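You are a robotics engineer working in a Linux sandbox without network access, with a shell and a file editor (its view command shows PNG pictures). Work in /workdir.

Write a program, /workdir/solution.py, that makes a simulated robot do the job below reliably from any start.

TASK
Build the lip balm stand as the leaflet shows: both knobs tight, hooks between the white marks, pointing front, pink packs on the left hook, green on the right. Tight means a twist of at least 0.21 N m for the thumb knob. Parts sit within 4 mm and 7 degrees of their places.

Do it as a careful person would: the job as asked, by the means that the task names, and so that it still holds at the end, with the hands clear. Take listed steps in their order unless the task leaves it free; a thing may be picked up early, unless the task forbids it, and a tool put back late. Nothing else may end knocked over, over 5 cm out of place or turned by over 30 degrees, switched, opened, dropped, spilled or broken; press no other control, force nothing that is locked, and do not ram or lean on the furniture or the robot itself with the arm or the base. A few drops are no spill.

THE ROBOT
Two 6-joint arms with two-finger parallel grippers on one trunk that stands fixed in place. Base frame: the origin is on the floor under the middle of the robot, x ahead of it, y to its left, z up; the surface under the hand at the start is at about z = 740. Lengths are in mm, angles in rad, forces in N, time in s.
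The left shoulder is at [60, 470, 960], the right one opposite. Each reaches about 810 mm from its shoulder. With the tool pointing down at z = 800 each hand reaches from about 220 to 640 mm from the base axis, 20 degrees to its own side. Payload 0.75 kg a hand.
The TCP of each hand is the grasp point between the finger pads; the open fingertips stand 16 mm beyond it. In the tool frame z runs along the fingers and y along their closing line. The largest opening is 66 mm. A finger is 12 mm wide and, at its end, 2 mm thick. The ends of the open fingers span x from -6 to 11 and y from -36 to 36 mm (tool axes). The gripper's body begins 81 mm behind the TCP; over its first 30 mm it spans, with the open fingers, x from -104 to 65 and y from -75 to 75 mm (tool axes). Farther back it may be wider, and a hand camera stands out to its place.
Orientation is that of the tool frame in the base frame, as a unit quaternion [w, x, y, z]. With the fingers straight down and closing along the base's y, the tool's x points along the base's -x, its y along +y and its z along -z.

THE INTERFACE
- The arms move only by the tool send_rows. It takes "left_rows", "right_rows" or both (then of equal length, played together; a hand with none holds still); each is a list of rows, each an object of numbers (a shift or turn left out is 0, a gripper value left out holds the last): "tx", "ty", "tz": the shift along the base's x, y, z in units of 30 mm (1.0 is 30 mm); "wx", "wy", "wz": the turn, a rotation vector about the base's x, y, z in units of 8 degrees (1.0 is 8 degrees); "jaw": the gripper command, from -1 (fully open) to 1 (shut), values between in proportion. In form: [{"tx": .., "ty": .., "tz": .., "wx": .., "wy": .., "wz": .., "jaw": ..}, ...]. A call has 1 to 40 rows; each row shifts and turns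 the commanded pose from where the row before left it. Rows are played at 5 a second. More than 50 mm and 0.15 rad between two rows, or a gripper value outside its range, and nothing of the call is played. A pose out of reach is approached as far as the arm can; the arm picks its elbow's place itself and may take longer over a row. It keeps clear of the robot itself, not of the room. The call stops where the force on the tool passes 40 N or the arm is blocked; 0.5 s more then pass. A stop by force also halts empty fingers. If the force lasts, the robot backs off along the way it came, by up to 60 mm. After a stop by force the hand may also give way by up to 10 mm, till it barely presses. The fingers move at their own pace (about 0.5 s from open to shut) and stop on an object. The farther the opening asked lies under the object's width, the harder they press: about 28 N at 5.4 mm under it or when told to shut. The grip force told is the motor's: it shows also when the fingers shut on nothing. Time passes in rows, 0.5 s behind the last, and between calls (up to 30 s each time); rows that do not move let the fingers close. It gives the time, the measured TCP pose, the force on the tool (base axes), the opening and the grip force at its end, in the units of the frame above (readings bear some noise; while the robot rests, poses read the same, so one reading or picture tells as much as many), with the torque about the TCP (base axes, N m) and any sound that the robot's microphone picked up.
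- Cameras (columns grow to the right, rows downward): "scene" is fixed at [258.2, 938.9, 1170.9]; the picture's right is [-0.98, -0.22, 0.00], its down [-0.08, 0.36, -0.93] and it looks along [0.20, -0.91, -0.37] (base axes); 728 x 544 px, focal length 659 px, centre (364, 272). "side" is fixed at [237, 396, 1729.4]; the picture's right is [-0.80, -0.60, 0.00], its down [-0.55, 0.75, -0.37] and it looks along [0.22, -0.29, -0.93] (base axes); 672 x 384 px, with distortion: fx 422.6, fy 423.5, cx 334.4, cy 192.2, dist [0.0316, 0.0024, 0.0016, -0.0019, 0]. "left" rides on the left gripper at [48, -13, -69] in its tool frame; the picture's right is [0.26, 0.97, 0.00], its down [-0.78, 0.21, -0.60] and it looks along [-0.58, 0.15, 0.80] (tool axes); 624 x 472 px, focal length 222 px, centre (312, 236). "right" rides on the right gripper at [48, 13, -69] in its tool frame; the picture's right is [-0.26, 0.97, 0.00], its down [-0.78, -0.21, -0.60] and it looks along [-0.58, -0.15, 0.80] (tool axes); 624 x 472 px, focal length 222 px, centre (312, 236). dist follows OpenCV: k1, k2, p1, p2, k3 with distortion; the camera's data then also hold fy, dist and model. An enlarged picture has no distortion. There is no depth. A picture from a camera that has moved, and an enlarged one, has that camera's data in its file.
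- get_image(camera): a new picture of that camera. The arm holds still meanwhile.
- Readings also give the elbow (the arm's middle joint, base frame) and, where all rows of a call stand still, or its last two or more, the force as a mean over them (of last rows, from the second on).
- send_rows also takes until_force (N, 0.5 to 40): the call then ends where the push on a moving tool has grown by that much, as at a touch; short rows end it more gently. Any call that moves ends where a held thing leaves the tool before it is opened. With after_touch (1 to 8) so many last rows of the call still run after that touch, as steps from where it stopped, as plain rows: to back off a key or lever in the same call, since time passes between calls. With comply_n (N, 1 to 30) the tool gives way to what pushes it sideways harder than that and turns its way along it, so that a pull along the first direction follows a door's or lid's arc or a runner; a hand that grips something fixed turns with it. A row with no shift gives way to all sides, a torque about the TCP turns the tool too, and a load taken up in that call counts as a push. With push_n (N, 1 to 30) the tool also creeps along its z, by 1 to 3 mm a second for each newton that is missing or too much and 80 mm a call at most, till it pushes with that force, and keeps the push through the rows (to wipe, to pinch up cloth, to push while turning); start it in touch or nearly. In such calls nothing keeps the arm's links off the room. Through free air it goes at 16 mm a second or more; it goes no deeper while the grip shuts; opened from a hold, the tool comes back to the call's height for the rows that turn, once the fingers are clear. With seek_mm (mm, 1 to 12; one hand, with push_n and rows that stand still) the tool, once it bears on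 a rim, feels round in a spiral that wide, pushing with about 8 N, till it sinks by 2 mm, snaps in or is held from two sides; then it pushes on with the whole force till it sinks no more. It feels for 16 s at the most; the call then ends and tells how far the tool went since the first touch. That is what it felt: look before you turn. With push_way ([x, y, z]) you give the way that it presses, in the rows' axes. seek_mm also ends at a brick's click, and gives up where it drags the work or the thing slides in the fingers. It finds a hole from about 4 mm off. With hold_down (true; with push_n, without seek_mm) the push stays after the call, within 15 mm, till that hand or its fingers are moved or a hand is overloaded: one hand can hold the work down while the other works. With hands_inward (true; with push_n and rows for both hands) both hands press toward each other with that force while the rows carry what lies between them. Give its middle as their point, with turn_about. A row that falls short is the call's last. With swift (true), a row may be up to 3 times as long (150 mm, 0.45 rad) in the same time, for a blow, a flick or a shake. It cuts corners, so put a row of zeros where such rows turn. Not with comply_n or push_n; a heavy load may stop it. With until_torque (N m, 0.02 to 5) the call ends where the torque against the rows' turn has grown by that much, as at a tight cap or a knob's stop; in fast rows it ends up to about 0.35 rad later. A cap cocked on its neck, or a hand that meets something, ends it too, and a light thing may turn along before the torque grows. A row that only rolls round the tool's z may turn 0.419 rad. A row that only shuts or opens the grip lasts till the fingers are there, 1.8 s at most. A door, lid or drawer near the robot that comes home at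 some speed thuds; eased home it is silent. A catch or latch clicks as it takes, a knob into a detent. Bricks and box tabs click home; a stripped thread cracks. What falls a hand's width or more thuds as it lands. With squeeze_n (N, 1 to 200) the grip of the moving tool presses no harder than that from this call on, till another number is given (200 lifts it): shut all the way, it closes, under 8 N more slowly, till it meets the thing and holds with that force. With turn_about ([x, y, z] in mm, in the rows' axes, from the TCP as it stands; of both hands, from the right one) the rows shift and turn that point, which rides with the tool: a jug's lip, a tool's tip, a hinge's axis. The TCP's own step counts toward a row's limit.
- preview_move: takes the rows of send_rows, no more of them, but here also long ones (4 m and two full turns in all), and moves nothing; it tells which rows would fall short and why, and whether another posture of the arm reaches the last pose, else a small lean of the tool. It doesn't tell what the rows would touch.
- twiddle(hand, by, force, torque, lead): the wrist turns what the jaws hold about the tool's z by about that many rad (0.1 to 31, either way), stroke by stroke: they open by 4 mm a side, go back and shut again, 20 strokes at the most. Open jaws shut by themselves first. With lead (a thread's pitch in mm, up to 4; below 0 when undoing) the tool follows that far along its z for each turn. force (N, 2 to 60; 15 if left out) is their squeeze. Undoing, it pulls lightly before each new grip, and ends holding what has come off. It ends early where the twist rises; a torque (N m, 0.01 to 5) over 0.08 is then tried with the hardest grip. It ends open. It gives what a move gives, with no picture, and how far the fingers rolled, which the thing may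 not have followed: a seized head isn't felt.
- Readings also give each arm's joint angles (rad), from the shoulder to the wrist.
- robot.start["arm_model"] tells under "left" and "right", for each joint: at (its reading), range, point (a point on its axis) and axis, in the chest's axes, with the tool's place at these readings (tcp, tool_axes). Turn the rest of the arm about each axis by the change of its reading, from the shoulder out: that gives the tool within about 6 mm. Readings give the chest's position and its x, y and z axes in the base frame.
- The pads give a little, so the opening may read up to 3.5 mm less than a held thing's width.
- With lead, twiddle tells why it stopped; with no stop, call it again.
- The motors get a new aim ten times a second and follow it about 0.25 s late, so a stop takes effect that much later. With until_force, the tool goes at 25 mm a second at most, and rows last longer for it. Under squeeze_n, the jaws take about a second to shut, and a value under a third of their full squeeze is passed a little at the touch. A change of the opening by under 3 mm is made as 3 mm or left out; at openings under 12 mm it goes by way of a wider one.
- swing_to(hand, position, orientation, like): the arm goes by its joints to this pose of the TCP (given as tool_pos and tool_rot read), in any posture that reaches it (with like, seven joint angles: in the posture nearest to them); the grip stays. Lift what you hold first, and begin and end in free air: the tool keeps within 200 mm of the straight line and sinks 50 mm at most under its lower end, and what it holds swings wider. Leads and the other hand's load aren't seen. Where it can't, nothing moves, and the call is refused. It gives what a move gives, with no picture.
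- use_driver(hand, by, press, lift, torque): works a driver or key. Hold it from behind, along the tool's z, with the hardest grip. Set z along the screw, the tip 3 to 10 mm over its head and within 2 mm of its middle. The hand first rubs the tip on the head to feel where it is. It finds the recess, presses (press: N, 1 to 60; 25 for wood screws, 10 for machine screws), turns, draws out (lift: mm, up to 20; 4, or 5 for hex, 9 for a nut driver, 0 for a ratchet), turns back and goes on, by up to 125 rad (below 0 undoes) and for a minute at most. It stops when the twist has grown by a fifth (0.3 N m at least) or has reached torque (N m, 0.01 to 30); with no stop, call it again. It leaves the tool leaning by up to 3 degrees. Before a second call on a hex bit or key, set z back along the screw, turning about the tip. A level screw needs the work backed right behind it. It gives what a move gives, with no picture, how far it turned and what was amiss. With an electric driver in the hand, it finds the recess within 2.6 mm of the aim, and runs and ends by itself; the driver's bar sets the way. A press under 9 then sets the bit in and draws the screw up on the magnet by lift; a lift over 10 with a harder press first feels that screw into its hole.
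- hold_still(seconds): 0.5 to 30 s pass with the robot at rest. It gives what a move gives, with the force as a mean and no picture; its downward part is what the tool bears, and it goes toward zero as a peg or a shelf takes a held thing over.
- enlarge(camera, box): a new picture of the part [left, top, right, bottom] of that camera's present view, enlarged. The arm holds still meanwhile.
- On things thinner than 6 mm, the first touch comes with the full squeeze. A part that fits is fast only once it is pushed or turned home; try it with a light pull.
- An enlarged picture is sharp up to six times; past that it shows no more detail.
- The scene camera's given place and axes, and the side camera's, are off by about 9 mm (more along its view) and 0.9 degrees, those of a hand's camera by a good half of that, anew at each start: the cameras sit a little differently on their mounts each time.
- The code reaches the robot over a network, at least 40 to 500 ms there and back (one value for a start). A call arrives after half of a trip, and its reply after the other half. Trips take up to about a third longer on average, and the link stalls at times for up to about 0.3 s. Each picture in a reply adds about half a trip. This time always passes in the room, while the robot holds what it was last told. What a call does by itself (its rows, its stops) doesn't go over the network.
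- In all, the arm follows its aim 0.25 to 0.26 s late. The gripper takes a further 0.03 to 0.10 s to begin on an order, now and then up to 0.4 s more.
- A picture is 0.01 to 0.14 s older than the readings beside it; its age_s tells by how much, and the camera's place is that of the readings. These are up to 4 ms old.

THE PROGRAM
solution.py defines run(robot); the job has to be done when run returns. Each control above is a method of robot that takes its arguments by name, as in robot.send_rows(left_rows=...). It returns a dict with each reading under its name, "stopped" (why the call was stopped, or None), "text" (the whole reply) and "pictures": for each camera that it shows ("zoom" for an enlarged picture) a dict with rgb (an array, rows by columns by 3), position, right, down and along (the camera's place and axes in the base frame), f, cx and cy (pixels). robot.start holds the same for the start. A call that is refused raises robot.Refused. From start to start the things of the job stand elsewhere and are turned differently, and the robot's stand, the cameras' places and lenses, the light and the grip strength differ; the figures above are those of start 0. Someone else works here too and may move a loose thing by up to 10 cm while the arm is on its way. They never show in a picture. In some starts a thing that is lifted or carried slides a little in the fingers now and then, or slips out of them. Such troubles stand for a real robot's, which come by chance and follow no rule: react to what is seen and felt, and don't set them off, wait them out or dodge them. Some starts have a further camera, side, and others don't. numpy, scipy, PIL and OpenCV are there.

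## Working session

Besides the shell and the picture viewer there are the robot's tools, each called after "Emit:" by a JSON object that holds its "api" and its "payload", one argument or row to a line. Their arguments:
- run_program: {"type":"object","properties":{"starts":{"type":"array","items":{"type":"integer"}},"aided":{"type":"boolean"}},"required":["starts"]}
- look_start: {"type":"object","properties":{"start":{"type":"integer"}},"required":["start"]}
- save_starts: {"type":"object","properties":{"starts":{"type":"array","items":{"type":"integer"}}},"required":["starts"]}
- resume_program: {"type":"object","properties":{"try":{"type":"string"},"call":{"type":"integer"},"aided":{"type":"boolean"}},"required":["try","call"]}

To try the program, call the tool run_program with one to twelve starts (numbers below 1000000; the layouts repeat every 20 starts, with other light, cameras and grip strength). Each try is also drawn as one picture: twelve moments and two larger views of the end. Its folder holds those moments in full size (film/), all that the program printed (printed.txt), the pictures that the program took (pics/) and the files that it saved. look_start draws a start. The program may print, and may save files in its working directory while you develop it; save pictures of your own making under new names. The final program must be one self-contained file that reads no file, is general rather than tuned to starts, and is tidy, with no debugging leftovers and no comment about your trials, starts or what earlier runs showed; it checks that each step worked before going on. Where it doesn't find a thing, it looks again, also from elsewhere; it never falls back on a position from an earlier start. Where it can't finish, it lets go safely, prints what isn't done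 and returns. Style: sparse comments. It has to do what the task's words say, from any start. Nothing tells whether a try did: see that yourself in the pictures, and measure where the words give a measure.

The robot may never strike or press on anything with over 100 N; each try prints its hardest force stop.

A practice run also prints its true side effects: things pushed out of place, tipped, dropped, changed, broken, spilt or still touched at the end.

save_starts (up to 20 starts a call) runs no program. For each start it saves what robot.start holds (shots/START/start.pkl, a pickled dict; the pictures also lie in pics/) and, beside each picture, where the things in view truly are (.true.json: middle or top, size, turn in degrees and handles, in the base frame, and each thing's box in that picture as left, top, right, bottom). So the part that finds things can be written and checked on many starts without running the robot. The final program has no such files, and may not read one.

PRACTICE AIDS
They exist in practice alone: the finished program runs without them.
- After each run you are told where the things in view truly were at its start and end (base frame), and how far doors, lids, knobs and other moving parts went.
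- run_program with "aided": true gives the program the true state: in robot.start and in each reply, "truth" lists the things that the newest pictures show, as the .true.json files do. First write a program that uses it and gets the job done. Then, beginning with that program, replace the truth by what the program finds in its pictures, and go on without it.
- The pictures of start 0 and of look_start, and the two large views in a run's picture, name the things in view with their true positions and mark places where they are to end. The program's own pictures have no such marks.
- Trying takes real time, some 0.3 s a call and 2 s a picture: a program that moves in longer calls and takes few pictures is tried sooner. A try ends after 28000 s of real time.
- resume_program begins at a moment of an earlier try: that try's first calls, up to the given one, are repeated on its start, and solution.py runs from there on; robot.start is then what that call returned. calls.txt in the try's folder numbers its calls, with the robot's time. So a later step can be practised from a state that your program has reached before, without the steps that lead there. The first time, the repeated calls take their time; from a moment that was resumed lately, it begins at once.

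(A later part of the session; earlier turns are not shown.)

```bash
cd /workdir; cat src/f_world.py; cat dev/seg.sh dev/ev.sh dev/show.py
```

```text
from e_arm import *

# ---------------------------------------------------------------- the world and looking at it

BACK, LIFT = shift(0, 0, -45), shift(0, 0, 45)
LYING = np.array([1, 1, 0.05, 0.0004, 0.0004, 0.015])
IN_HAND = np.array([1.5, 0.5, 2.5, 0.025, 0.05, 0.025])
SLIP = np.array([2.5, 0.2, 2.5, 0.008, 0.08, 0.008])
TRUNK, LOADED = (shift(0, 0, TABLE), np.array([170, 800, 90])), np.array([75, 150, 120])
UNSEEN = [(shift(0, 0, TABLE), np.array([900, 900, 145])), (shift(800, 0, TABLE), np.array([190, 900, 330])),
          (shift(500, 850, TABLE), np.array([300, 230, 230]))]


def outline(*bodies):
    return np.concatenate([apply(body.pose, body.shape.corners) for body in bodies])


def around(point, size):
    return point + size * CUBE


def tolerance(across, up, tilt, turn):
    return [across, across, up, tilt * DEG, tilt * DEG, turn * DEG]


class World:
    """The arms, the things that have been located and those that are lost."""

    def __init__(self, robot):
        self.robot, self.belief, self.things = robot, Belief(), []
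        self.arms = [Arm(self, hand) for hand in HANDS]
        self.scene = Camera(self.belief, robot.start, "scene")
        self.cameras = [self.scene] + [arm.camera for arm in self.arms]
        self.fingers = [Body(self.belief, kind) for kind in ("fingera", "fingerb")]
        self.lost = [Body(self.belief, kind) for kind in NAMES for _ in range(1 + (kind in ("knob", "post", "hook", *PACKS)))]
        self.stocked, self.surprises, self.random = False, 0, np.random.default_rng(0)

    def call(self, name, **arguments):
        try:
            reply = getattr(self.robot, name)(**arguments)
        except self.robot.Refused as refusal:
            for arm in self.arms:
                arm.resume()
            raise Trouble(str(refusal))
        if "left_joint angles" in reply:
            for arm in self.arms:
                arm.read(reply)
        return reply

    def other(self, arm):
        return self.arms[arm is self.arms[0]]

    def nearest(self, point):
        """The empty hand that is best placed to look at this point."""
        return min(self.arms, key=lambda arm: norm(arm.chain.shoulder - point) + 1e4 * bool(arm.load))

    def all(self, *kinds):
        return [body for body in self.things if body.kind in kinds]

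    def members(self, body):
        """The body and all that it carries."""
        return [body] + [member for thing in self.things if thing.parent is body for member in self.members(thing)]

    def admit(self, body):
        self.lost.remove(body)
        self.things.append(body)

    def forget(self, body):
        """The foot and the block only ever slide, and take along what they carry."""
        for member in [body] if body.kind in ("foot", "block") else self.members(body):
            self.things.remove(member)
            self.lost.append(member)

    # ---- keeping clear

    def room(self):
        """What is to be kept clear of besides the parts: the leaning leaflets, the things beyond the rack and the shirts."""
        if len(self.all(*LARGE)) < 3:
            return [TRUNK, *UNSEEN]
        rack = self.all("rack")[0].pose[:3, 3]
        leaflets = shift(rack[0] + 172, rack[1], TABLE) @ spin(30 * DEG * Y) @ shift(100, 0, 150)
        return [TRUNK, (leaflets, np.array([100, 560, 170])), (shift(rack + 280 * Y), np.array([300, 220, 220])),
                (shift(450, -680, TABLE), np.array([300, 250, 80]))] + [(self.all("block")[0].pose, LOADED)] * (not self.stocked)

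    def blocks(self, skip=(), room=True):
        out = self.room() if room else []
        for body in self.things:
            if body not in skip and body.parent not in self.arms:
                M = body.pose
                out += [(M @ pose, half) for pose, half in body.shape.blocks]
        return out

    def load_balls(self, arm):
        return moved_balls(arm.load.seat, arm.load.shape.balls) if arm.load else np.zeros((0, 4))

    def clearance(self, arm, width, skip=(), alone=False, load=True):
        """A function that tells how much room the arm has in postures Q."""
        blocks, other = self.blocks(skip), self.other(arm)
        hand = np.r_[arm.hand_balls(width), self.load_balls(arm)[:None if load else 0]]
        far = hand[(hand[:, 2] > -140) & ((np.arange(len(hand)) % 3 == 0) | (hand[:, 3] > 9))]
        others = np.r_[moved_balls(other.pose, other.hand_balls(other.width)), other.limb_balls(other.q)]
        if other.load and other.load not in skip:
            others = np.r_[others, moved_balls(other.pose, self.load_balls(other))]

        def room(Q):
            M, limb = arm.pose_at(Q), arm.limb_balls(Q)
            balls = np.concatenate([moved_balls(M, hand), limb[:, :-2]], 1)
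            least = np.minimum(block_gap(balls, blocks), ball_gap(moved_balls(M, far), limb[:, 1:]) + 30)
            return least if alone else np.minimum(least, ball_gap(balls, others) - 4)
        return room

    def travel(self, arm, goal, width=None):
        """Takes the arm to a posture by a free way; the other arm makes room if it has to."""
        for attempt in range(4):
            room = self.clearance(arm, max(arm.width, width or 0))
            alone = self.clearance(arm, max(arm.width, width or 0), alone=True)(goal[None])[0]
            way = room(goal[None])[0] >= min(alone, 12) - 1 or attempt
            way = route(arm, arm.q, goal, room, 28 if attempt < 2 else 14) if way else None
            if way is None:
                self.park(self.other(arm))
                continue
            if arm.load:
                arm.load.loosen(SLIP)
            if not arm.drive(arm.paced(way, room), width):
                raise Trouble("the %s arm was stopped on its way" % arm.hand)
            arm.learn()
            return
        raise Trouble("no free way for the %s arm" % arm.hand)

    def make_room(self, arm, path):
        """Sends the other arm away if it stands near this path."""
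        other = self.other(arm)
        if ball_gap(arm.balls(path, arm.width), other.balls(other.q, other.width)).min() < 10:
            self.park(other)

    def park(self, arm, loaded=False):
        """Takes a hand up and aside; one that holds a part stays, unless told otherwise."""
        rest = arm.solve(facing(-Z, Y, [270, -arm.side * 350, 1090]))
        if arm.load and not loaded or np.abs(arm.q - rest).max() < 0.15:
            return
        for margin in (28, 8, 8):
            room = self.clearance(arm, arm.width)
            way = route(arm, arm.q, rest, room, margin)
            if way is not None and arm.drive(arm.paced(way, room)):
                return
            self.shy(arm)
        raise Trouble("the %s arm can't withdraw" % arm.hand)

    def shy(self, arm):
        """Makes the short move that gains the most room."""
        ends = np.clip(arm.q + self.random.normal(0, 0.1, (200, 6)), arm.chain.low, arm.chain.high)
        ways = np.linspace(arm.q, ends, 9, axis=1)[:, 1:]
        room = self.clearance(arm, arm.width)(ways.reshape(-1, 6)).reshape(len(ways), -1)
        arm.drive(ways[np.argmax(np.minimum(room, 25).sum(1) + 20 * room.min(1))])

    def retreat(self, arm):
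        """Draws the open hand back along its fingers, as far as the arm reaches."""
        path = np.r_[[arm.q], arm.solve(np.array(between(arm.pose, arm.pose @ BACK, 7)))]
        reached = max([k for k in range(2, len(path) + 1) if arm.chain.follows(path[:k])], default=1)
        if reached > 1:
            self.make_room(arm, path[1:reached])
            arm.drive(path[1:reached])
        if reached < 5:
            self.shy(arm)

    # ---- looking

    def cover(self, body, x):
        out = [solid for arm in self.arms for solid in arm.solids(x)]
        for thing in self.things:
            if thing is not body:
                out += carried(thing.shape.solids, thing.state(x)[0] if thing.parent else nudge(thing.local, x[thing.part]))
        return out

    def snap(self, camera, points, margin=15.0):
        box, lens = camera.lens.framing(points, margin)
        if lens.f > 1.1 * camera.lens.f:
            return Picture(self.call("enlarge", camera=camera.name, box=[int(v) for v in box])["pictures"]["zoom"], camera)
        return Picture(self.call("get_image", camera=camera.name)["pictures"][camera.name], camera)

    def fit(self, picture, body):
        """Matches the body in the picture; gives a vote, from -1 to 1, on its being there."""
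        match, held = Match(self.belief, [(picture, body)], self.cover).run(), body.parent in self.arms
        if match.count < 14:
            return 0
        surprise = match.quality < 0.5 and not (held and picture.camera.parent is body.parent)
        self.surprises += surprise
        # A long thing that has slid along itself still fits fairly well.
        for times, enough in ((2.5, 0.8 if held and body.kind in ("post", "bar") else 0.56), (6, 0.5)):
            if match.quality < enough:
                kept = self.belief.P.copy()
                body.loosen(np.minimum(times * (SLIP if held else body.sigmas), np.repeat([15, 0.25], 3)))
                picture.camera.distrust(0.4 * surprise)
                wide = Match(self.belief, [(picture, body)], self.cover).run()
                better = wide.quality > max(0.56, match.quality + 0.08) and wide.count >= 0.6 * match.count and wide.telling()
                if better and (match.quality < 0.48 or wide.apart(match.x) > 1.2):
                    match = wide
                else:
                    self.belief.P = kept
        if match.quality < 0.48:
            return -min(1, match.count / 100)
        if not match.telling():
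            return 0
        match.accept()
        return min(1, match.count / 100)

    def gauge_fingers(self, arm):
        """Finds where the hand's camera sits from the fingers that it sees."""
        for width in (36, 64):
            arm.grip(width)
            picture = self.snap(arm.camera, apply(arm.pose, [[0, -width / 2, 10], [0, width / 2, 10], [0, 0, -15]]), 22)
            for finger, side in zip(self.fingers, (-1, 1)):
                finger.place(arm, shift(0, side * arm.width / 2, 0), [0.2, 0.4, 0.2, 0.001, 0.001, 0.001])
            match = Match(self.belief, [(picture, finger) for finger in self.fingers], lambda body, x: []).run()
            if match.quality > 0.5:
                match.accept()

    def doubt(self, a, b, point, tolerances):
        """The derivative by the state of how a lies against b at point, in units of the tolerances."""
        (A, Ja), (B, Jb) = a.state(self.belief.x), b.state(self.belief.x)
        J = (lever(point - A[:3, 3]) @ Ja - lever(point - B[:3, 3]) @ Jb) / np.array(tolerances)[:, None]
        return J

    def promise(self, lens, bodies, J):
        """The doubt that a picture through this lens would leave."""
        match = Match(self.belief, [(lens, body) for body in bodies], self.cover)
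        information = np.eye(len(match.z))
        for m in match.sample(match.z):
            if len(m.edge) >= 14:
                information += (m.across.T * (0.6 * m.credit / m.sigma ** 2)) @ m.across
        gain = J @ match.basis
        return np.trace(J @ self.belief.P @ J.T - gain @ (np.eye(len(match.z)) - np.linalg.inv(information)) @ gain.T)

    def viewpoints(self, arm, points, tried, count=14, steep=(0.05, 1.2)):
        """Free postures from which the arm's camera sees most of these points."""
        n, centre = 1500, points.mean(0)
        azimuth, rise = self.random.uniform(0, 2 * np.pi, n), self.random.uniform(*steep, n)
        ways = np.c_[np.cos(azimuth) * np.cos(rise), np.sin(azimuth) * np.cos(rise), np.sin(rise)]
        near = max(170, 1.5 * norm(points - centre).max())
        distance = self.random.uniform(near, near + 230, n)
        eyes = centre + ways * distance[:, None]
        down = unit(np.cross(ways, self.random.normal(size=(n, 3))))
        C = np.tile(np.eye(4), (n, 1, 1))
        C[:, :3] = np.stack([np.cross(down, -ways), down, -ways, eyes], -1)
        Q = arm.solve(C @ spin(-0.4 * X) @ inverse(arm.camera.seat))
        fresh = np.min([1 - ways @ unit(eye - centre) for eye in tried] + [np.ones(n)], 0) > 0.04
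        order = np.flatnonzero((arm.chain.slack(Q) > 0.12) & fresh & (eyes[:, 0] > 140))[:160]
        other = self.other(arm)
        if len(order):
            order = order[self.clearance(arm, arm.width)(Q[order]) > 25]
        if len(order):
            swept = other.balls(np.array([other.q, *other.ahead]), other.width)[:, ::2].reshape(-1, 4)
            order = order[ball_gap(arm.balls(Q[order], arm.width)[:, ::2], swept) > 25]
        solids = other.solids(self.belief.x) + [s for b in self.all("rack") for s in carried(b.shape.solids, b.pose)]
        fingers, cost, chosen = carried(arm.finger_solids(), inverse(arm.camera.seat)), [], []
        for k in order:
            seen = apply(spin(0.4 * X) @ inverse(C[k]), points)
            unseen = hidden(points, eyes[k], solids) | hidden(seen, 0 * Z, fingers) | ~arm.camera.lens.inside(seen)
            cost.append(1.5 * unseen.mean() + distance[k] / 900 + np.abs(Q[k] - arm.q).max() / 12)
        for k in order[np.argsort(cost)]:
            if len(chosen) < count and all(ways[k] @ ways[j] < 0.96 for j in chosen):
                chosen.append(k)
        return Q[chosen]

    def best_view(self, arm, bodies, points, J, tried, **options):
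        now, scores = arm.q, []
        candidates = self.viewpoints(arm, points, tried, **options)
        for arm.q in candidates:
            left = self.promise(arm.camera.lens.framing(points, 15)[1], bodies, J)
            scores.append(np.log(left) + 0.08 * np.abs(arm.q - now).max())
        arm.q = now
        return candidates[np.argmin(scores)] if scores else None

    def survey(self, a, b, points, tolerances, watcher, moves=3, also=()):
        """Looks, and moves the watcher to look again, till it is known how a lies against b."""
        bodies = [body for body in (*also, b, a) if body not in self.arms]
        cameras, tried, votes = list(self.cameras), [], {body: [] for body in bodies}

        def against(body):
            return -sum(vote for vote in votes[body] if vote < 0)

        def there(body):
            return 2 * sum(vote for vote in votes[body] if vote > 0) > max(0, against(body) - 0.5)

        for move in range(moves + 1):
            J = self.doubt(a, b, points.mean(0), tolerances)
            while cameras:
                now = np.trace(J @ self.belief.P @ J.T)
                left = [self.promise(camera.lens.framing(points, 15)[1], bodies, J) for camera in cameras]
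                if there(a) and (now < 1 or min(left) > 0.93 * now):
                    break
                camera = cameras.pop(int(np.argmin(left)))
                picture = self.snap(camera, points)
                for body in bodies:
                    votes[body].append(self.fit(picture, body))
                tried.append(camera.pose[:3, 3])
            known = there(a) and np.trace(J @ self.belief.P @ J.T) < 1
            if move == moves or not watcher or known or against(a) > 3.5:
                break
            goal = self.best_view(watcher, bodies, points, J, tried)
            if goal is None:
                break
            self.travel(watcher, goal)
            cameras = [watcher.camera]
        if b in votes and not there(b) and against(b) > 1.5:
            raise Missing(b)
        if not there(a):
            raise Missing(a)
#!/bin/bash
# seg.sh RUN from to [exclude] [width]
awk -F'[[ ]' -v a=$2 -v b=$3 '$2>=a && $2<=b' /workdir/runs/$1/log.txt | sed 's/ t[0-9]* c[0-9]*\]/]/; s/  */ /g' | grep -v "${4:-zzzz}" | cut -c1-${5:-120} | uniq
#!/bin/bash
# ev.sh RUN [pattern]: events of all starts
for d in /workdir/runs/$1*; do echo "== ${d##*/} $(tail -1 $d/log.txt | cut -d']' -f1)]"; grep -h "${2:-TROUBLE\|STOP\|SOUND\|TRUTH\|DRAG\|sink False\|Error\|REPLACED\|ADDED}" $d/log.txt | cut -c1-${3:-190} | head -${4:-12}; done
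"""show.py RUN pic numbers... [RUN pics...] -> tmp/a.png"""
import sys,glob,cv2,numpy as np
ims=[]
for n in sys.argv[1:]:
    if '_' in n: d=(glob.glob(f'/workdir/runs/{n}')+glob.glob(f'/workdir/runs/{n}*'))[0]; tag=n.split('start')[-1]; continue
    im=cv2.resize(cv2.imread(f'{d}/dbg/{n}.jpg'),(520,392),interpolation=cv2.INTER_AREA); im=(255*(im/255.)**.7).astype(np.uint8); cv2.putText(im,tag+':'+n,(5,22),0,.8,(255,0,255),2); ims.append(im)
n=3 if len(ims)>4 or len(ims)==3 else min(2,len(ims)); ims+=[ims[0]*0]*(-len(ims)%n)
cv2.imwrite('/workdir/tmp/a.png',np.vstack([np.hstack(ims[i:i+n]) for i in range(0,len(ims),n)]))
```

```bash
cd /workdir; dev/seg.sh 043_start43 940 1120 zzzz 170 | head -150
```

```text
[940] pic212 left x4.4 green q0.82 n193 z0.4 d[-0.0 0.5 0.1 | 0.1 -0.2 -0.3]
[941] pic213 scene x4.4 green q0.91 n137 z0.5 d[-0.1 0.5 -0.1 | -0.0 0.1 0.1]
[941] survey green sigma [0.3 0.9 1.1 | 0.3 0.2 0.2] abs[-0.4 1.7 -0.6]
[942] travel left [ 314. 156. 1035.] err [0.6 0.4 -2.7 | 0.1 0.6 -0.1]
[943] pic214 left x2.1 green q0.59 n196 z2.4 d[-0.4 1.6 0.9 | -0.1 -0.2 0.2]
[943] survey green sigma [0.2 0.6 0.6 | 0.3 0.1 0.2] abs[-1. 0.8 0.2]
[947] settle left [-0.6 -0.5 2.8 | -0.3 -0.3 0.0]
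[948] pic215 left x1.8 green q0.67 n197 z1.6 d[0.4 -0.5 -0.2 | -0.2 0.1 -0.1]
[948] survey green sigma [0.2 0.5 0.5 | 0.2 0.1 0.2] abs[-0.9 1.6 -0.1]
[952] settle left [0.4 -0.3 -3.0 | 0.1 0.1 -0.2]
[954] settle left [-0.4 0.1 3.2 | -0.2 -0.1 -0.2]
[956] settle left [0.4 -0.1 1.9 | -0.1 -0.1 -0.2]
[957] grip left 0 -> 1.1
[958] grip right 11.7 -> 11.9
[960] pic216 scene x4.4 green q0.77 n223 z0.3 d[-0.1 0.5 -0.2 | -0.0 0.1 -0.1]
[960] survey green sigma [0.4 1.2 0.7 | 0.6 0.2 0.2] abs[-0.5 0.6 0. ]
[960] plan green 0.9 left at[-16. 0. 106.] z[ 0.5 -0. -0.9] y[-0. 1. -0.]
[962] travel left [430. 30. 978.] err [-0.3 1.2 -0.2 | -0.1 0.1 -0.0]
[963] pic217 scene x4.0 bar q0.79 n152 z1.4 d[-0.0 0.0 -0.2 | -0.0 -0.1 0.1]
[963] pic217 scene x4.0 hook q0.77 n211 z2.7 d[0.3 -0.2 0.7 | -0.1 -0.3 -0.2]
[963] pic217 scene x4.0 green q0.79 n247 z1.4 d[-1.0 3.3 3.2 | 3.8 -0.4 1.3]
[964] pic218 left x1.6 bar q0.86 n123 z1.2 d[-0.2 -0.9 0.1 | 0.1 -0.0 -0.1]
[964] pic218 left x1.6 hook q0.66 n155 z1.2 d[-0.1 -0.0 0.1 | -0.1 -0.1 -0.0]
[964] pic218 left x1.6 green q0.79 n147 z1.4 d[0.5 -0.2 -0.1 | 0.1 0.1 0.1]
[964] survey green sigma [0.1 0.5 0.2 | 0.3 0.1 0.2] abs[0.3 1.1 0.3] rel[-1.1 -1. 0.2]
[965] pic219 right x3.8 hook q0.66 n73 z1.6 d[2.2 -3.5 -1.8 | 0.1 0.3 -0.4]
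[965] pic219 right x3.8 green q0.79 n140 z0.6 d[0.2 0.1 0.3 | -0.0 0.0 -0.0]
[965] survey green sigma [0.1 0.4 0.2 | 0.3 0.1 0.2] abs[0.4 1.2 0.3] rel[-1.1 -1. 0.2]
[969] settle left [-0.2 -1.4 -1.1 | -0.1 -0.3 -0.1]
[970] pic220 left x1.5 hook q0.65 n161 z0.7 d[-0.2 0.0 0.1 | 0.1 0.0 -0.0]
[970] pic220 left x1.5 green q0.78 n135 z0.6 d[0.0 -0.1 -0.1 | 0.0 0.0 0.0]
[970] survey green sigma [0.2 0.4 0.2 | 0.3 0.1 0.2] abs[0.8 1.2 0.3] rel[-0.7 -0.9 0.2]
[972] pic221 right x5.1 bar q0.81 n202 z1.3 d[-1.8 -0.1 -0.1 | 0.1 0.2 -0.2]
[972] pic221 right x5.1 hook q0.68 n71 z1.2 d[-0.1 -0.2 0.0 | -0.2 0.1 -0.1]
[972] pic221 right x5.1 green q0.84 n285 z0.5 d[-1.1 0.3 -0.0 | 0.1 -0.2 -0.2]
[973] pic222 left x1.7 bar q0.85 n149 z1.7 d[0.9 -0.6 -0.4 | 0.1 0.1 0.1]
[973] pic222 left x1.7 hook q0.71 n120 z3.0 d[-0.3 -0.1 -0.7 | 0.0 -0.2 0.4]
[973] pic222 left x1.7 green q0.78 n162 z0.8 d[0.1 -0.0 -0.0 | 0.0 0.1 0.1]
[973] survey green sigma [0.1 0.2 0.2 | 0.2 0.1 0.2] abs[0.3 1.7 0.2] rel[-0.9 0.7 0.4]
[976] settle left [0.1 -0.0 2.4 | -0.1 -0.1 0.1]
[977] pic223 right x5.1 bar q0.80 n202 z0.8 d[0.0 -0.1 -0.1 | 0.3 0.0 -0.2]
[977] pic223 right x5.1 hook q0.64 n68 z0.7 d[-0.1 0.0 -0.1 | 0.1 -0.1 -0.0]
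[977] pic223 right x5.1 green q0.84 n297 z0.9 d[-0.1 0.2 0.1 | -0.0 0.0 0.1]
[977] survey green sigma [0.4 0.4 0.3 | 0.2 0.3 0.3] abs[-0.3 2. 0.2] rel[-1.4 1.1 0.1]
[978] grip left 12.1 -> 12.2
[980] pic224 right x4.7 bar q0.83 n183 z1.2 d[0.6 0.6 0.2 | 0.1 0.2 -0.1]
[980] pic224 right x4.7 hook q0.65 n65 z1.2 d[-0.1 -0.0 -0.0 | -0.1 -0.2 0.0]
[980] pic224 right x4.7 green q0.86 n285 z1.1 d[0.5 -1.3 -1.3 | 2.8 -0.4 0.3]
[981] pic225 left x1.9 bar q0.87 n144 z1.4 d[-0.2 -0.0 -0.1 | -0.0 -0.2 0.0]
[981] pic225 left x1.9 hook q0.63 n170 z1.9 d[-0.0 -0.2 0.3 | -0.1 0.0 0.2]
[981] pic225 left x1.9 green q0.77 n187 z2.0 d[-1.1 0.7 0.4 | 0.1 0.3 0.2]
[981] survey green sigma [0.1 0.2 0.1 | 0.2 0.1 0.2] abs[0.5 1.4 1.3] rel[-1.4 0.3 1.2]
[981] MISFIT rear green pack [0.4 -0.4 0.9 | -2.6 1.2 -0.0]
[981] CHECKPOINT 9 call 981
[981] PLACE front pink pack 3.3
[981] plan pink 3.3 right at[ 16. 0. 104.] z[-0.9 0. -0.5] y[ 0. -1. 0.]
[982] travel right [ 433. -266. 877.] err [-0.9 0.2 -0.9 | -0.1 0.5 0.1]
[983] pic226 right x2.0 pink q0.44 n216 z3.1 d[-1.7 2.3 -2.1 | 0.3 -0.5 0.6]
[983] pic226 right x2.0 pink q0.84 n200 z2.9 d[-5.3 1.8 0.9 | -2.9 -10.8 1.4]
[984] pic227 scene x3.1 pink q0.66 n93 z1.1 d[3.5 0.5 -1.4 | -0.6 0.5 -0.3]
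[985] pic228 left x4.5 pink q0.42 n131 z2.2 d[4.9 -0.4 -3.8 | -0.4 0.1 -0.6]
[985] pic228 left x4.5 pink q0.57 n153 z2.2 d[-1.1 -4.0 -4.1 | -0.4 5.7 -2.4]
[986] travel left [ 319. -143. 970.] err [0.8 -1.6 0.8 | -0.4 -0.1 -0.0]
[987] pic229 left x4.5 pink q0.86 n263 z2.1 d[2.0 2.7 0.6 | 0.7 -0.2 -2.9]
[987] survey pink sigma [2.3 3.0 2.6 | 0.7 0.7 0.9] abs[2.9 0.6 1.3]
[991] settle right [-0.8 0.0 1.4 | -0.0 0.3 -0.1]
[992] pic230 right x1.7 pink q0.79 n201 z3.1 d[2.8 -1.5 -0.7 | 1.3 1.7 0.6]
[993] travel left [ 373. -106. 1016.] err [-1.2 0.1 -4.1 | 0.4 0.1 0.2]
[993] survey pink sigma [0.3 1.7 0.2 | 0.5 0.2 0.4] abs[2.2 2.1 2.2]
[996] settle right [0.1 -0.2 -0.3 | 0.1 0.1 -0.0]
[998] settle right [-2.6 0.3 0.9 | 0.2 -0.1 0.2]
[999] grip right 0 -> 1.1
[1001] pic231 left x5.7 pink q0.80 n240 z1.0 d[-1.9 0.1 -1.7 | 0.3 -0.1 0.2]
[1002] pic232 right x1.7 pink q0.87 n169 z0.8 d[0.3 -0.4 0.0 | -0.0 0.2 0.2]
[1002] survey pink sigma [0.3 1.4 0.3 | 0.5 0.2 0.3] abs[1.6 3.6 1.5]
[1002] plan pink 3.1 right at[ 17. 0. 104.] z[-0.9 -0. -0.5] y[ 0. -1. 0.]
[1004] travel right [424. 71. 971.] err [-2.0 0.5 -1.6 | -0.1 0.0 0.2]
[1005] pic233 right x1.6 bar q0.80 n141 z2.2 d[2.0 0.3 2.7 | -0.5 0.3 0.2]
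[1005] pic233 right x1.6 hook q0.63 n138 z2.0 d[0.2 0.1 -0.2 | 0.1 -0.1 0.4]
[1005] pic233 right x1.6 pink q0.88 n157 z0.8 d[0.3 0.0 -0.4 | 0.2 0.3 0.2]
[1006] pic234 scene x4.4 bar q0.93 n25 z1.5 d[-0.3 0.0 0.0 | 0.0 -0.1 -0.0]
[1006] pic234 scene x4.4 hook q0.67 n49 z1.1 d[0.1 -0.1 0.1 | 0.0 0.0 0.1]
[1006] pic234 scene x4.4 pink q0.87 n168 z1.8 d[0.0 -0.2 -1.0 | -0.2 0.3 0.2]
[1006] survey pink sigma [0.3 0.9 0.3 | 0.5 0.1 0.2] abs[-0.3 0.4 0.5] rel[-1.6 -1.6 0.6]
[1007] pic235 right x1.7 hook q0.59 n146 z1.1 d[0.1 -0.0 -0.1 | 0.1 -0.0 0.0]
[1007] pic235 right x1.7 pink q0.91 n112 z0.6 d[0.0 -0.0 -0.1 | -0.1 0.1 -0.0]
[1008] pic236 scene x5.8 hook q0.82 n42 z0.6 d[0.0 -0.0 0.0 | 0.0 0.0 -0.0]
[1008] pic236 scene x5.8 pink q0.84 n117 z1.7 d[0.0 -0.1 -0.4 | -0.1 0.0 0.1]
[1009] travel left [ 265. 75. 1078.] err [-0.3 -0.7 -1.5 | -0.0 0.3 0.4]
[1010] pic237 left x4.7 hook q0.78 n138 z3.4 d[2.3 1.1 -0.3 | -0.3 0.2 0.7]
[1010] pic237 left x4.7 pink q0.66 n281 z4.1 d[-0.8 0.3 -0.6 | -0.1 0.0 -0.1]
[1010] survey pink sigma [0.2 0.1 0.2 | 0.2 0.1 0.1] abs[-0.7 0.7 0.9] rel[-2.1 -1.6 0.9]
[1011] settle right [0.3 0.6 -0.0 | 0.2 0.1 0.1]
[1012] pic238 right x1.6 hook q0.58 n114 z0.8 d[0.0 0.2 0.1 | 0.0 -0.1 0.0]
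[1012] pic238 right x1.6 pink q0.84 n120 z0.4 d[0.0 0.0 -0.0 | 0.0 0.0 -0.0]
[1012] survey pink sigma [0.2 0.2 0.1 | 0.2 0.1 0.1] abs[-0.4 1.3 0.3] rel[-1.8 -1. 0.3]
[1014] pic239 left x5.8 bar q0.92 n147 z0.8 d[0.5 -0.3 0.3 | -0.0 0.1 0.1]
[1014] pic239 left x5.8 hook q0.78 n158 z1.3 d[-0.0 0.1 0.0 | 0.1 0.0 0.0]
[1014] pic239 left x5.8 pink q0.65 n275 z0.4 d[-0.2 -0.1 0.2 | -0.0 0.2 -0.0]
[1014] survey pink sigma [0.6 0.1 0.4 | 0.2 0.2 0.3] abs[-0.4 1.6 0.9] rel[-2.4 -0.6 1. ]
[1017] settle right [0.2 0.4 0.3 | 0.2 -0.1 -0.1]
[1018] pic240 left x5.7 bar q0.91 n146 z0.8 d[0.5 -0.1 0.5 | -0.0 0.1 0.1]
[1018] pic240 left x5.7 hook q0.76 n155 z0.8 d[-0.0 0.1 0.0 | 0.0 0.0 0.0]
[1018] pic240 left x5.7 pink q0.73 n276 z0.8 d[0.6 0.1 -0.3 | 0.1 -0.0 0.0]
[1018] survey pink sigma [0.6 0.1 0.4 | 0.2 0.2 0.2] abs[0.2 2.1 1.3] rel[-2.6 0. 1.4]
[1019] grip right 12.1 -> 12.2
[1021] pic241 left x5.8 bar q0.91 n204 z0.6 d[-0.2 0.0 -0.4 | 0.1 0.2 0.0]
[1021] pic241 left x5.8 hook q0.73 n160 z1.0 d[-0.0 -0.0 -0.0 | -0.1 0.0 0.1]
[1021] pic241 left x5.8 pink q0.69 n294 z1.7 d[-0.7 1.1 -2.5 | -0.5 -2.3 -1.6]
[1021] survey pink sigma [0.6 0.1 0.4 | 0.2 0.2 0.3] abs[-0.2 1.6 0.6] rel[-2.2 -0.5 0.8]
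[1021] MISFIT front pink pack [-0.5 -0.1 0.9 | -2.8 -0.3 0.1]
[1021] CHECKPOINT 10 call 1021
[1021] PLACE front green pack 1.1
[1021] plan green 1.1 right at[ 16. 0. 104.] z[-0.7 0. -0.7] y[ 0. -1. 0.]
[1022] travel right [ 429. -169. 888.] err [-0.4 1.7 -1.8 | -0.3 0.6 -0.0]
[1023] pic242 right x1.9 green q0.55 n185 z2.1 d[1.7 -0.1 -3.6 | 1.4 4.0 -0.3]
[1023] pic242 right x1.9 green q0.82 n182 z1.2 d[2.8 -1.3 -1.1 | 2.4 3.5 1.5]
[1024] pic243 left x6.0 green q0.96 n30 z0.5 d[0.4 -0.2 0.1 | -0.1 0.0 0.0]
[1024] survey green sigma [0.2 0.8 0.3 | 0.7 0.2 0.2] abs[2.3 1.4 0.8]
[1025] settle right [0.8 -0.6 0.1 | 0.2 -0.0 -0.0]
[1026] pic244 right x1.7 green q0.80 n181 z1.2 d[-0.1 -0.0 0.1 | -0.3 -0.1 -0.1]
[1026] survey green sigma [0.2 0.7 0.3 | 0.6 0.2 0.2] abs[2.5 1.5 0.9]
[1027] settle right [0.7 0.1 0.2 | 0.0 -0.2 0.5]
[1028] settle right [-0.1 -0.0 -0.7 | 0.0 -0.1 0.0]
[1029] grip right 0 -> 1.1
[1031] pic245 scene x3.4 green q0.75 n210 z1.5 d[-0.6 3.8 -0.8 | -2.6 -0.1 -0.7]
[1032] pic246 left x6.0 green q0.87 n137 z2.3 d[1.3 0.6 -0.3 | 0.4 0.0 0.4]
[1032] survey green sigma [0.5 0.8 0.6 | 0.3 0.2 0.3] abs[0.5 1.6 0.3]
[1032] plan green 0.8 right at[ 16. 0. 105.] z[-0.7 0. -0.7] y[-0. -1. 0.]
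[1033] travel right [434. -12. 975.] err [-0.0 -1.4 0.1 | 0.0 0.1 0.2]
[1034] pic247 scene x4.0 bar q0.75 n102 z2.0 d[-0.7 -0.1 -0.1 | -0.1 -0.1 0.1]
[1034] pic247 scene x4.0 hook q0.66 n117 z1.8 d[0.1 0.0 0.5 | 0.1 -0.1 -0.2]
[1034] pic247 scene x4.0 green q0.87 n228 z0.7 d[0.5 0.4 -0.3 | -0.1 0.3 -0.0]
[1034] survey green sigma [0.3 0.9 0.3 | 0.4 0.1 0.2] abs[-0.2 0.4 0.5] rel[-1.3 -2.3 0.4]
[1035] pic248 left x5.2 hook q0.52 n89 z1.0 d[-0.0 0.2 -0.1 | -0.0 -0.0 -0.0]
[1035] pic248 left x5.2 hook q0.68 n87 z0.8 d[-0.2 1.4 1.4 | 0.9 0.6 -0.3]
[1035] pic248 left x5.2 green q0.80 n131 z1.8 d[0.1 -0.8 -0.0 | 0.1 -0.1 0.0]
[1035] survey green sigma [0.1 0.2 0.1 | 0.2 0.1 0.2] abs[0. 1.1 0.4] rel[-0.9 -1.4 0.2]
[1039] settle right [0.5 1.1 2.6 | 0.2 -0.3 0.4]
[1040] pic249 scene x5.3 hook q0.76 n85 z0.8 d[0.0 -0.0 0.0 | -0.0 0.0 0.0]
[1040] pic249 scene x5.3 green q0.85 n203 z1.3 d[-0.4 0.1 0.1 | 0.0 -0.0 0.0]
[1040] survey green sigma [0.1 0.2 0.1 | 0.2 0.1 0.2] abs[ 0.5 2.2 -0.2] rel[-0.4 -0.3 -0.4]
[1041] settle right [0.4 0.1 -0.0 | 0.2 -0.2 -0.3]
[1042] pic250 left x5.2 hook q0.53 n92 z1.8 d[0.0 0.1 -0.0 | 0.1 -0.1 -0.1]
[1042] pic250 left x5.2 hook q0.72 n85 z0.7 d[0.3 0.7 0.3 | 0.1 -1.1 0.1]
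[1042] pic250 left x5.2 green q0.61 n111 z3.2 d[-0.2 0.6 0.2 | 0.0 0.0 -0.1]
[1042] survey green sigma [0.1 0.2 0.1 | 0.2 0.1 0.2] abs[-0.4 1.5 0.2] rel[-1.4 -1. 0. ]
[1044] pic251 left x6.0 bar q0.85 n116 z0.7 d[-0.4 0.1 -0.6 | 0.0 0.2 0.1]
[1044] pic251 left x6.0 hook q0.64 n105 z2.3 d[0.1 0.2 0.3 | 0.0 -0.1 -0.0]
[1044] pic251 left x6.0 green q0.66 n156 z1.0 d[0.0 -0.3 0.3 | 0.2 0.3 -0.2]
```

```bash
cd /workdir; cat dev/run.py; cat src/c_parts.py
```

```text
"""dev wrapper: logging, overlays, checkpoints"""
from tools import *
import json,re,tools,traceback,functools,f_world,d_vision,e_arm,i_job,h_find,copy,zlib
LOG=open('log.txt','w'); os.makedirs('dbg',exist_ok=True); S=dict(rec=None,pic=0,t=0,base=0); T0=time.process_time(); SERVO=[]
def log(*a): print(f"[{S['rec'].n if S['rec'] else 0} t{S['t']:.0f} c{time.process_time()-T0:.0f}]",*a,file=LOG,flush=True)
def wrapm(cls,name,after):
    f=getattr(cls,name)
    @functools.wraps(f)
    def g(s,*a,**k):
        r=f(s,*a,**k); after(s,r,*a,**k); return r
    setattr(cls,name,g)
def before(cls,name,pre):
    f=getattr(cls,name)
    @functools.wraps(f)
    def g(s,*a,**k): pre(s,*a,**k); return f(s,*a,**k)
    setattr(cls,name,g)
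def _call(w,r,name,**k):
    S['t']=r.get('time',S['t'])
    if r.get('stopped') or 'out of reach' in r['text']: log('STOP',name,r.get('stopped'),r['text'][-200:].replace('\n',' ') if not r.get('stopped') else '')
    for l in r['text'].split('\n'):
        if 'sound' in l or 'heard' in l: log('SOUND',l)
wrapm(World,'call',_call)
def _snap(w,p,camera,*a,**k):
    S['pic']+=1; p.number=S['pic']; p.im=p.rgb[...,::-1].copy(); cv2.imwrite(f'dbg/{p.number}.jpg',p.im); p.truth=S['rec'].truth; p.call=S['rec'].n
    if S.get('snaps',True):
        r=w.robot; w.robot=None; P=w.belief.P; w.belief.P=P.astype(np.float32)
        pickle.dump(dict(world=w,camera=camera,f=p.f,cx=p.centre[0]+.5,cy=p.centre[1]+.5,call=p.call,truth=p.truth,points=a[0] if a else None),open(f'dbg/{p.number}.pkl','wb')); w.robot=r; w.belief.P=P
wrapm(World,'snap',_snap)
def _run(m,r,*a,**k):
    p,b=m.pairs[0]
    if not hasattr(p,'number') or isinstance(p.camera,Still) or m.count<14 or sys._getframe(2).f_code.co_name=='rate': return
    x=m.belief.x+m.basis@m.z; rel=lambda x:inverse(p.camera.state(x)[0])@b.state(x)[0]@shift(b.shape.middle)
    log(f'  pic{p.number} {p.camera.name} x{p.f/p.camera.lens.f:.1f} {b.kind} q{m.quality:.2f} n{m.count} z{norm(m.z):.1f} d{mm(gap(rel(m.belief.x),rel(x)))}')
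wrapm(Match,'run',_run)
def _accept(m,r):
    p=m.pairs[0][0]
    if hasattr(p,'number'): draw(m.marks,{id(p):p.im}); cv2.imwrite(f'dbg/{p.number}.jpg',p.im)
wrapm(Match,'accept',_accept)
def _fit(w,r,p,b):
    if r<0 and hasattr(p,'number'):
        draw([Marks(p,b,w.cover(b,w.belief.x),w.belief.x,np.zeros((len(w.belief.x),0)))],{id(p):p.im}); cv2.imwrite(f'dbg/{p.number}.jpg',p.im); log('  NOTSEEN',b.kind,'pic',p.number)
wrapm(World,'fit',_fit)
wrapm(Arm,'settle',lambda a,r,M,point=PAD,*x,**k:log(' settle',a.hand,mm(gap(M@shift(point),a.pose@shift(point)))))
wrapm(Arm,'grip',lambda a,r,w,**k:log(' grip',a.hand,round(w,1),'->',a.width))
wrapm(World,'travel',lambda w,r,a,goal,*x,**k:log(' travel',a.hand,a.pose[:3,3].round(),'err',mm(gap(a.pose_at(goal),a.pose))))
wrapm(World,'shy',lambda w,r,a:log('SHY',a.hand))
def terr(b,T):
    c=[np.array(t['centre']) for t in T or [] if t['name']==TN[b.kind]]
    if not c: return None
    k=apply(b.pose,b.shape.corners); e=np.array([apply(b.pose,b.shape.middle)-v for v in c]); return e[norm(e).argmin()]
def _survey(w,r,a,b,points,tol,*x,**k):
    J=w.doubt(a,b,points.mean(0),np.ones(6)); s=''
    if S['rec'].truth:
        ea=terr(a,S['rec'].truth); eb=None if b in w.arms else terr(b,S['rec'].truth)
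        if ea is not None: s=f' abs{ea.round(1)}'+(f' rel{(ea-eb).round(1)}' if eb is not None else '')
    log(' survey',a.kind,'sigma',mm(np.sqrt(np.diag(J@w.belief.P@J.T)))+s)
wrapm(World,'survey',_survey)
def _plan(p,r,part,ways,*least):
    f=lambda g:f"at{apply(g.pose,PAD).round()} z{g.entry[:3,2].round(1)} y{g.entry[:3,1].round(1)}"
    if sys._getframe(2).f_code.co_name not in('cost','plan'): log('plan',part.kind,None if r is None else f'{r.cost:.1f} {r.arm.hand} {f(r.grip)}'+(f' -> {f(r.second)} H{r.meeting[:3,3].round()}' if r.second else ''))
wrapm(Planner,'plan',_plan); wrapm(Planner,'shifting',_plan)
def where(M): return f'{M[:3,3].round(1)} {np.degrees(np.arctan2(M[1,0],M[0,0])):.1f}'
wrapm(Planner,'drag',lambda p,r,foot:log('DRAG',where(foot.pose),r and (r[0].hand,apply(r[1].pose,PAD).round(),r[1].pose[:3,2].round(1),where(r[2][-1]))))
wrapm(Hands,'drag',lambda h,r,foot,*a:log('DRAGGED',where(foot.pose)))
wrapm(Hands,'find_in_hand',lambda h,r,part:log('INHAND',r))
wrapm(Hands,'draw_out',lambda h,r,arm,post:log('DRAWN',post.pose[:3,3].round()))
before(Hands,'lay_down',lambda h,part:log('LAYDOWN',part.kind))
wrapm(Hands,'lift',lambda h,r,part,astride:astride and log('LIFTED'))
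wrapm(Job,'choose',lambda j,r,places:log('PLACE',r[2].name,round(r[0],1)))
wrapm(Job,'misfit',lambda j,r,place:log('MISFIT',place.name,mm(r)))
wrapm(Job,'correct',lambda j,r,place:log('CORRECT',place.name,r))
wrapm(Finder,'probe',lambda f,r,body,parent,*a:log('PROBE',body.kind,'on',parent and parent.kind,r,terr(body,S['rec'].truth) if r else ''))
def _round(f,r,centre):
    w=f.world; ro=w.robot; w.robot=None; r=[p.picture for p in r]; pickle.dump(dict(world=w,pics=[p.number for p in r],cams=[p.camera.pose for p in r],centre=centre,kind=S['hunted'],truth=S['rec'].truth),open(f'hunt_{r[0].number}.pkl','wb')); w.robot=ro; log('HUNT',[p.number for p in r])
wrapm(Finder,'circle_round',_round); before(Finder,'hunt',lambda f,b,c:S.update(hunted=b.kind))
before(Finder,'scan',lambda f,c,kinds,late:log('SCAN',c.round(),[b.kind for b in f.world.lost if b.kind in kinds]))
def _rate(f,r,plot,p,b,pose,s):
    if r[2].quality>.4 and r[0]==0: log(f"   veto pic{p.number} {b.kind} q{r[2].quality:.2f}",apply(r[1],b.shape.middle).round())
    if r[0]>.3: log(f'   rate pic{p.number} {b.kind} q{r[0]:.2f}',apply(r[1],b.shape.middle).round(),r[1][:3,2].round(1),r[1][:3,0].round(1))
wrapm(Finder,'rate',_rate)
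def _spot(f,r,plot,b,fallen):
    if r: e=terr(b,S['rec'].truth); log('FOUND',b.kind,where(b.pose),None if e is None else e.round(1))
wrapm(Finder,'spot',_spot)
def _recover(j,t):
    if t.__traceback__: log('TROUBLE',t,'|',' < '.join(f.name for f in traceback.extract_tb(t.__traceback__)[::-1] if f.name not in('g','run')))
before(Job,'recover',_recover)
def _advance(j):
    n=sum(p.done for p in j.places)
    if n>S.get('n',-1): S['n']=n; save(j,n)
    if n>=S.get('until',99): raise SystemExit
before(Job,'advance',_advance)
wrapm(Hands,'sink',lambda j,r,part,target,seat,*a,**k:log(' sink',r,mm(gap(target.pose@seat,part.pose))))
wrapm(Hands,'insert',lambda j,r,part,target,seat,*a,**k:log(' inserted',part.kind,mm(gap(target.pose@seat,part.pose))))
wrapm(Hands,'thread_left',lambda j,r,*a:log(f' left {r:.1f} twist',[round(a.twist,2) for a in j.world.arms]))
wrapm(Planner,'stroke',lambda p,r,*a:sys._getframe(2).f_code.co_name=='tighten' and log('stroke',r[0] and (r[0].hand,len(r[1]),r[1][0][:3,2].round(2))))
wrapm(Arm,'drive',lambda a,r,path,*x,**k:len(path)==1 and abs(a.twist)>.25 and log(f'   twist {a.twist:.2f} w{a.width}'))
def save(job,tag):
    w=job.world; r=w.robot; w.robot=None; h,pl=job.hands,job.planner; job.hands=job.planner=None
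    pickle.dump((job,S['rec'].n),open(f'ck_{tag}.pkl','wb')); w.robot=r; job.hands,job.planner=h,pl; log('CHECKPOINT',tag,'call',S['rec'].n)
def load(robot,path):
    job,n=pickle.load(open('/workdir/runs/'+path,'rb')); S['rec']=job.world.robot=Recorder(robot); S['rec'].n=n; job.hands=Hands(job.world); job.planner=job.hands.planner
    job.world.gauge_fingers=lambda arm:None; World.__getstate__=lambda w:{k:v for k,v in vars(w).items() if k!='gauge_fingers'}
    for p in job.places: p.fit=FITS[p.kind]
    w=job.world; w.stocked=True; vars(w).pop('room',0); job.finder.leads=[]; job.finder.last={}; fresh(w)
    for b in w.things+w.lost: b.shape=SHAPES[b.kind]
    return job
def fresh(w): vars(w).setdefault('surprises',0); vars(w).setdefault('cameras',[w.scene]+[a.camera for a in w.arms])
def new(robot):
    S['rec']=Recorder(robot); return Job(S['rec'])
def score():
    r=S['rec']
    if not r.truth: return
    T=r.get_image(camera='scene').get('truth') or []; F=[t for t in T if t['name']=='stand foot']
    if not F: return
    json.dump(T,open('end.json','w')); Fi=inverse(truthpose(F[0])[1]); out=[]
    for n in ('square post','cross bar','thumb knob','display hook','lip balm pack'):
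        out.append(n.split()[-1]+' '+' '.join(sorted(f"{apply(Fi,np.array(t['centre'],float)).round(1)}y{(t.get('yaw',0)-F[0]['yaw']+180)%360-180:.0f}t{t.get('tilt',0):.0f}" for t in T if t['name']==n)))
    log('SCORE',re.sub(' +',' ',' | '.join(out)))
def guarded(f):
    def run(robot):
        try: f(robot)
        except SystemExit: pass
        except Exception: log(traceback.format_exc()); print(traceback.format_exc()[-400:])
        try: score()
        except Exception: log(traceback.format_exc())
        log('END')
    return run
def load_world(robot,run,n):
    """the world as it was at picture n; resume at that picture's call"""
    w,p,s=snapshot(run,n); S['rec']=w.robot=Recorder(robot); S['rec'].n=s['call']; w.belief.P+=1e-9*np.eye(len(w.belief.x)); fresh(w); return w
def drop(arm):
    part=arm.load; arm.load=None; log('DROP',part.kind,apply(part.pose,part.shape.middle).round()); arm.grip(arm.width+14); arm.grip(0); arm.resume(); part.place(None,part.pose,np.zeros(6)); S['drop']=None
    T=S['rec'].get_image(camera='scene').get('truth') or []; c=apply(part.pose,part.shape.middle)
    T=[t for t in T if t['name']==TN[part.kind]]; log('LIES',[(t['centre'],t.get('tilt')) for t in T])
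    raise Missing(part,'has slipped out')
wrapm(Hands,'lift',lambda h,r,part,astride:S.get('drop')==(part.kind,'lift') and drop(part.parent))
wrapm(World,'travel',lambda w,r,a,*x,**k:a.load and S.get('drop')==(a.load.kind,'travel') and drop(a))
from b_shape import *

# ---------------------------------------------------------------- the parts

# In the foot's frame the front is -y and the left is -x.
SOCKET_X, STAND_Y, FLOOR_Z, SHOULDER_Z, BAR_Z, HOOK_X = 98.0, 30.0, 12.0, 202.3, 222.55, 42.0
ROD_ROOT, ROD_KNEE, ROD_TIP = np.array([[0, -6.3, -10.1], [0, -78.4, -5.8], [0, -89.7, -0.2]])
HOLE = np.array([0, 0, 102.1])
PACKS, LARGE = ("pink", "green"), ("foot", "block", "rack")


def foot_shape():
    s = Shape("dark", 0.18)
    s.box([-116, -75, 0], [116, 75, 10], 3.4, base=0.3)
    for x in (-SOCKET_X, SOCKET_X):
        s.box([x - 12.64, STAND_Y - 12.64, 10], [x + 12.64, STAND_Y + 12.64, 48], 1.5, skip=(-3,))
        s.loop(oblong(8.17, 8.17) + [x, STAND_Y, 48], Z, rim=False)
    return s.finish()


def bar_shape():
    s = Shape("dark")
    s.box([-88.1, -2.95, 0.2], [88.1, 2.95, 20], 0.5, skip=(1, -1))
    for x in (-SOCKET_X, SOCKET_X):
        s.rod([x, 0, 0], [x, 0, 20], 10.36)
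        s.loop(circle(4.45, 16) + [x, 0, 20], Z, rim=False)
        s.loop(circle(4.45, 16)[::-1] + [x, 0, 0], -Z, rim=False)
    s.piece += 1
    for mark, side in itertools.product((-57, -27, 27, 57), (-1, 1)):
        x = mark + side * 1.29
        s.edge([x, -2.35, 20], [x, 2.35, 20], Z, side * X, PRINT, polarity=-1)
        for y in (-1, 1):
            s.edge([x, y * 2.95, 1.2], [x, y * 2.95, 19], y * Y, side * X, PRINT, polarity=-1)
    return s.finish()


def post_shape():
    s = Shape(rough=0.2)
    s.box([-8, -8, 0], [8, 8, 190.3], 1.42)
    s.rod(190.3 * Z, 224 * Z, 3.72, (0, 1), 0.5, sides=12)
    return s.finish()


def knob_shape():
    s = Shape("red", 0.25)
    s.rod(6 * Z, 17 * Z, 15.6, (1, 0.3))
    s.rod(17 * Z, 21 * Z, 14.75, (0, 1), 0.3)
    s.rod(0 * Z, 6 * Z, 9.1, (1, 0))
    return s.finish()


def block_shape():
    s = Shape("wood")
    s.box([-75, -150, 0], [75, 150, 16], 1, base=0.3)
    s.box([-70, 117, 16], [70, 123, 55.9], 0.8, skip=(-3,), weight=0.5)
    return s.finish()


def rack_shape():
    s = Shape("wood", 0.5)
    s.box([-115, -32, 0], [115, 32, 11], 1, base=0.3)
    s.box([-104.7, -20.8, 70.7], [104.7, 20.8, 90], 1, block=False)
    s.block([-104.7, -20.8, 0], [104.7, 20.8, 90])
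    for x in (-99.7, 99.7):
        s.box([x - 5, -20.8, 11], [x + 5, 20.8, 70.7], 1, skip=(3, -3), weight=0.5, block=False)
    for x in (-75, 0, 75):
        s.box([x - 16, -16, 90], [x + 16, 16, 133], weight=0)
        s.box([x - 7, -29, 118], [x + 7, 29, 133], weight=0)
    return s.finish()


def hook_shape():
    s = Shape()
    s.box([-12, -6.3, 0], [12, 6.3, 2.9], 0.5)
    s.box([-12, -6.3, -19], [12, -3.3, 0], 0.4, skip=(3,))
    s.box([-12, 3.3, -15.8], [12, 6.3, 0], 0.4, skip=(3,))
    s.rod(ROD_ROOT, ROD_KNEE, 2.3, (0, 0), sides=12)
    s.rod(ROD_KNEE, ROD_TIP, 2.3, (0, 1), sides=12)
    return s.finish()


def pack_shape(tone):
    s, upright = Shape(tone), spin(X * np.pi / 2)
    card, hole = apply(upright, oblong(26, 57.5, 3)) + 57.5 * Z, apply(upright, oblong(6.12, 6.27, 3.54)) + HOLE
    for y in (-1, 1):
        s.loop(card[::-y] + y * 0.9 * Y, y * Y)
        s.loop(hole[::y] + y * 0.9 * Y, y * Y)
    for x0, x1, z0, z1 in [(-25, 25, 1, 94.5), (-25, 25, 107.5, 114.5), (-25, -6.5, 80, 114), (6.5, 25, 80, 114)]:
        s.box([x0, -0.8, z0], [x1, 0.8, z1], weight=0, block=False)
    s.block([-26, -1, 0], [26, 1, 115])
    s.box([-12, -9.5, 15], [12, 9.5, 75], weight=0)
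    return s.finish()


def finger_shape(side):
    """One finger with its tip's inner edge at y = 0."""
    s = Shape("dark")
    P = np.array([[8.6, 0, 16], [-1.3, 0, 16], [-1.3, 1.5, 16], [8.6, 1.5, 16],
                  [18.7, 4.9, -35], [-18.8, 4.7, -35], [-18.8, 23.5, -35], [18.7, 24.3, -35]]) * [1, side, 1]
    faces = unit(np.cross(np.roll(P[:4], -1, 0) - P[:4], P[4:] - P[:4]))
    faces *= np.sign((faces * (P[:4] - P.mean(0))).sum(1))[:, None]
    for i in range(4):
        s.edge(P[i], P[(i + 1) % 4], Z, faces[i])
        s.edge(P[i], P[i] + 0.8 * (P[i + 4] - P[i]), faces[i - 1], faces[i])
    s.hull(P)
    root = [[x, y * side, z] for x, z in [(28, -42), (29, -54), (-26, -56), (-20, -78), (21, -78)] for y in (6, 28)]
    s.hull(np.r_[P[4:], root])
    s.block([-6, -1, -35], [6, 1, 16])
    return s.finish()


def rod_point(depth):
    """The middle of a hook's rod at this distance before the bar."""
    line = np.array([ROD_ROOT, ROD_KNEE, ROD_TIP])
    return np.array([0, -depth, np.interp(depth, -line[:, 1], line[:, 2])])


SHAPES = dict(foot=foot_shape(), bar=bar_shape(), post=post_shape(), knob=knob_shape(), block=block_shape(),
              rack=rack_shape(), hook=hook_shape(), pink=pack_shape("pink"), green=pack_shape("green"),
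              fingera=finger_shape(-1), fingerb=finger_shape(1))
```

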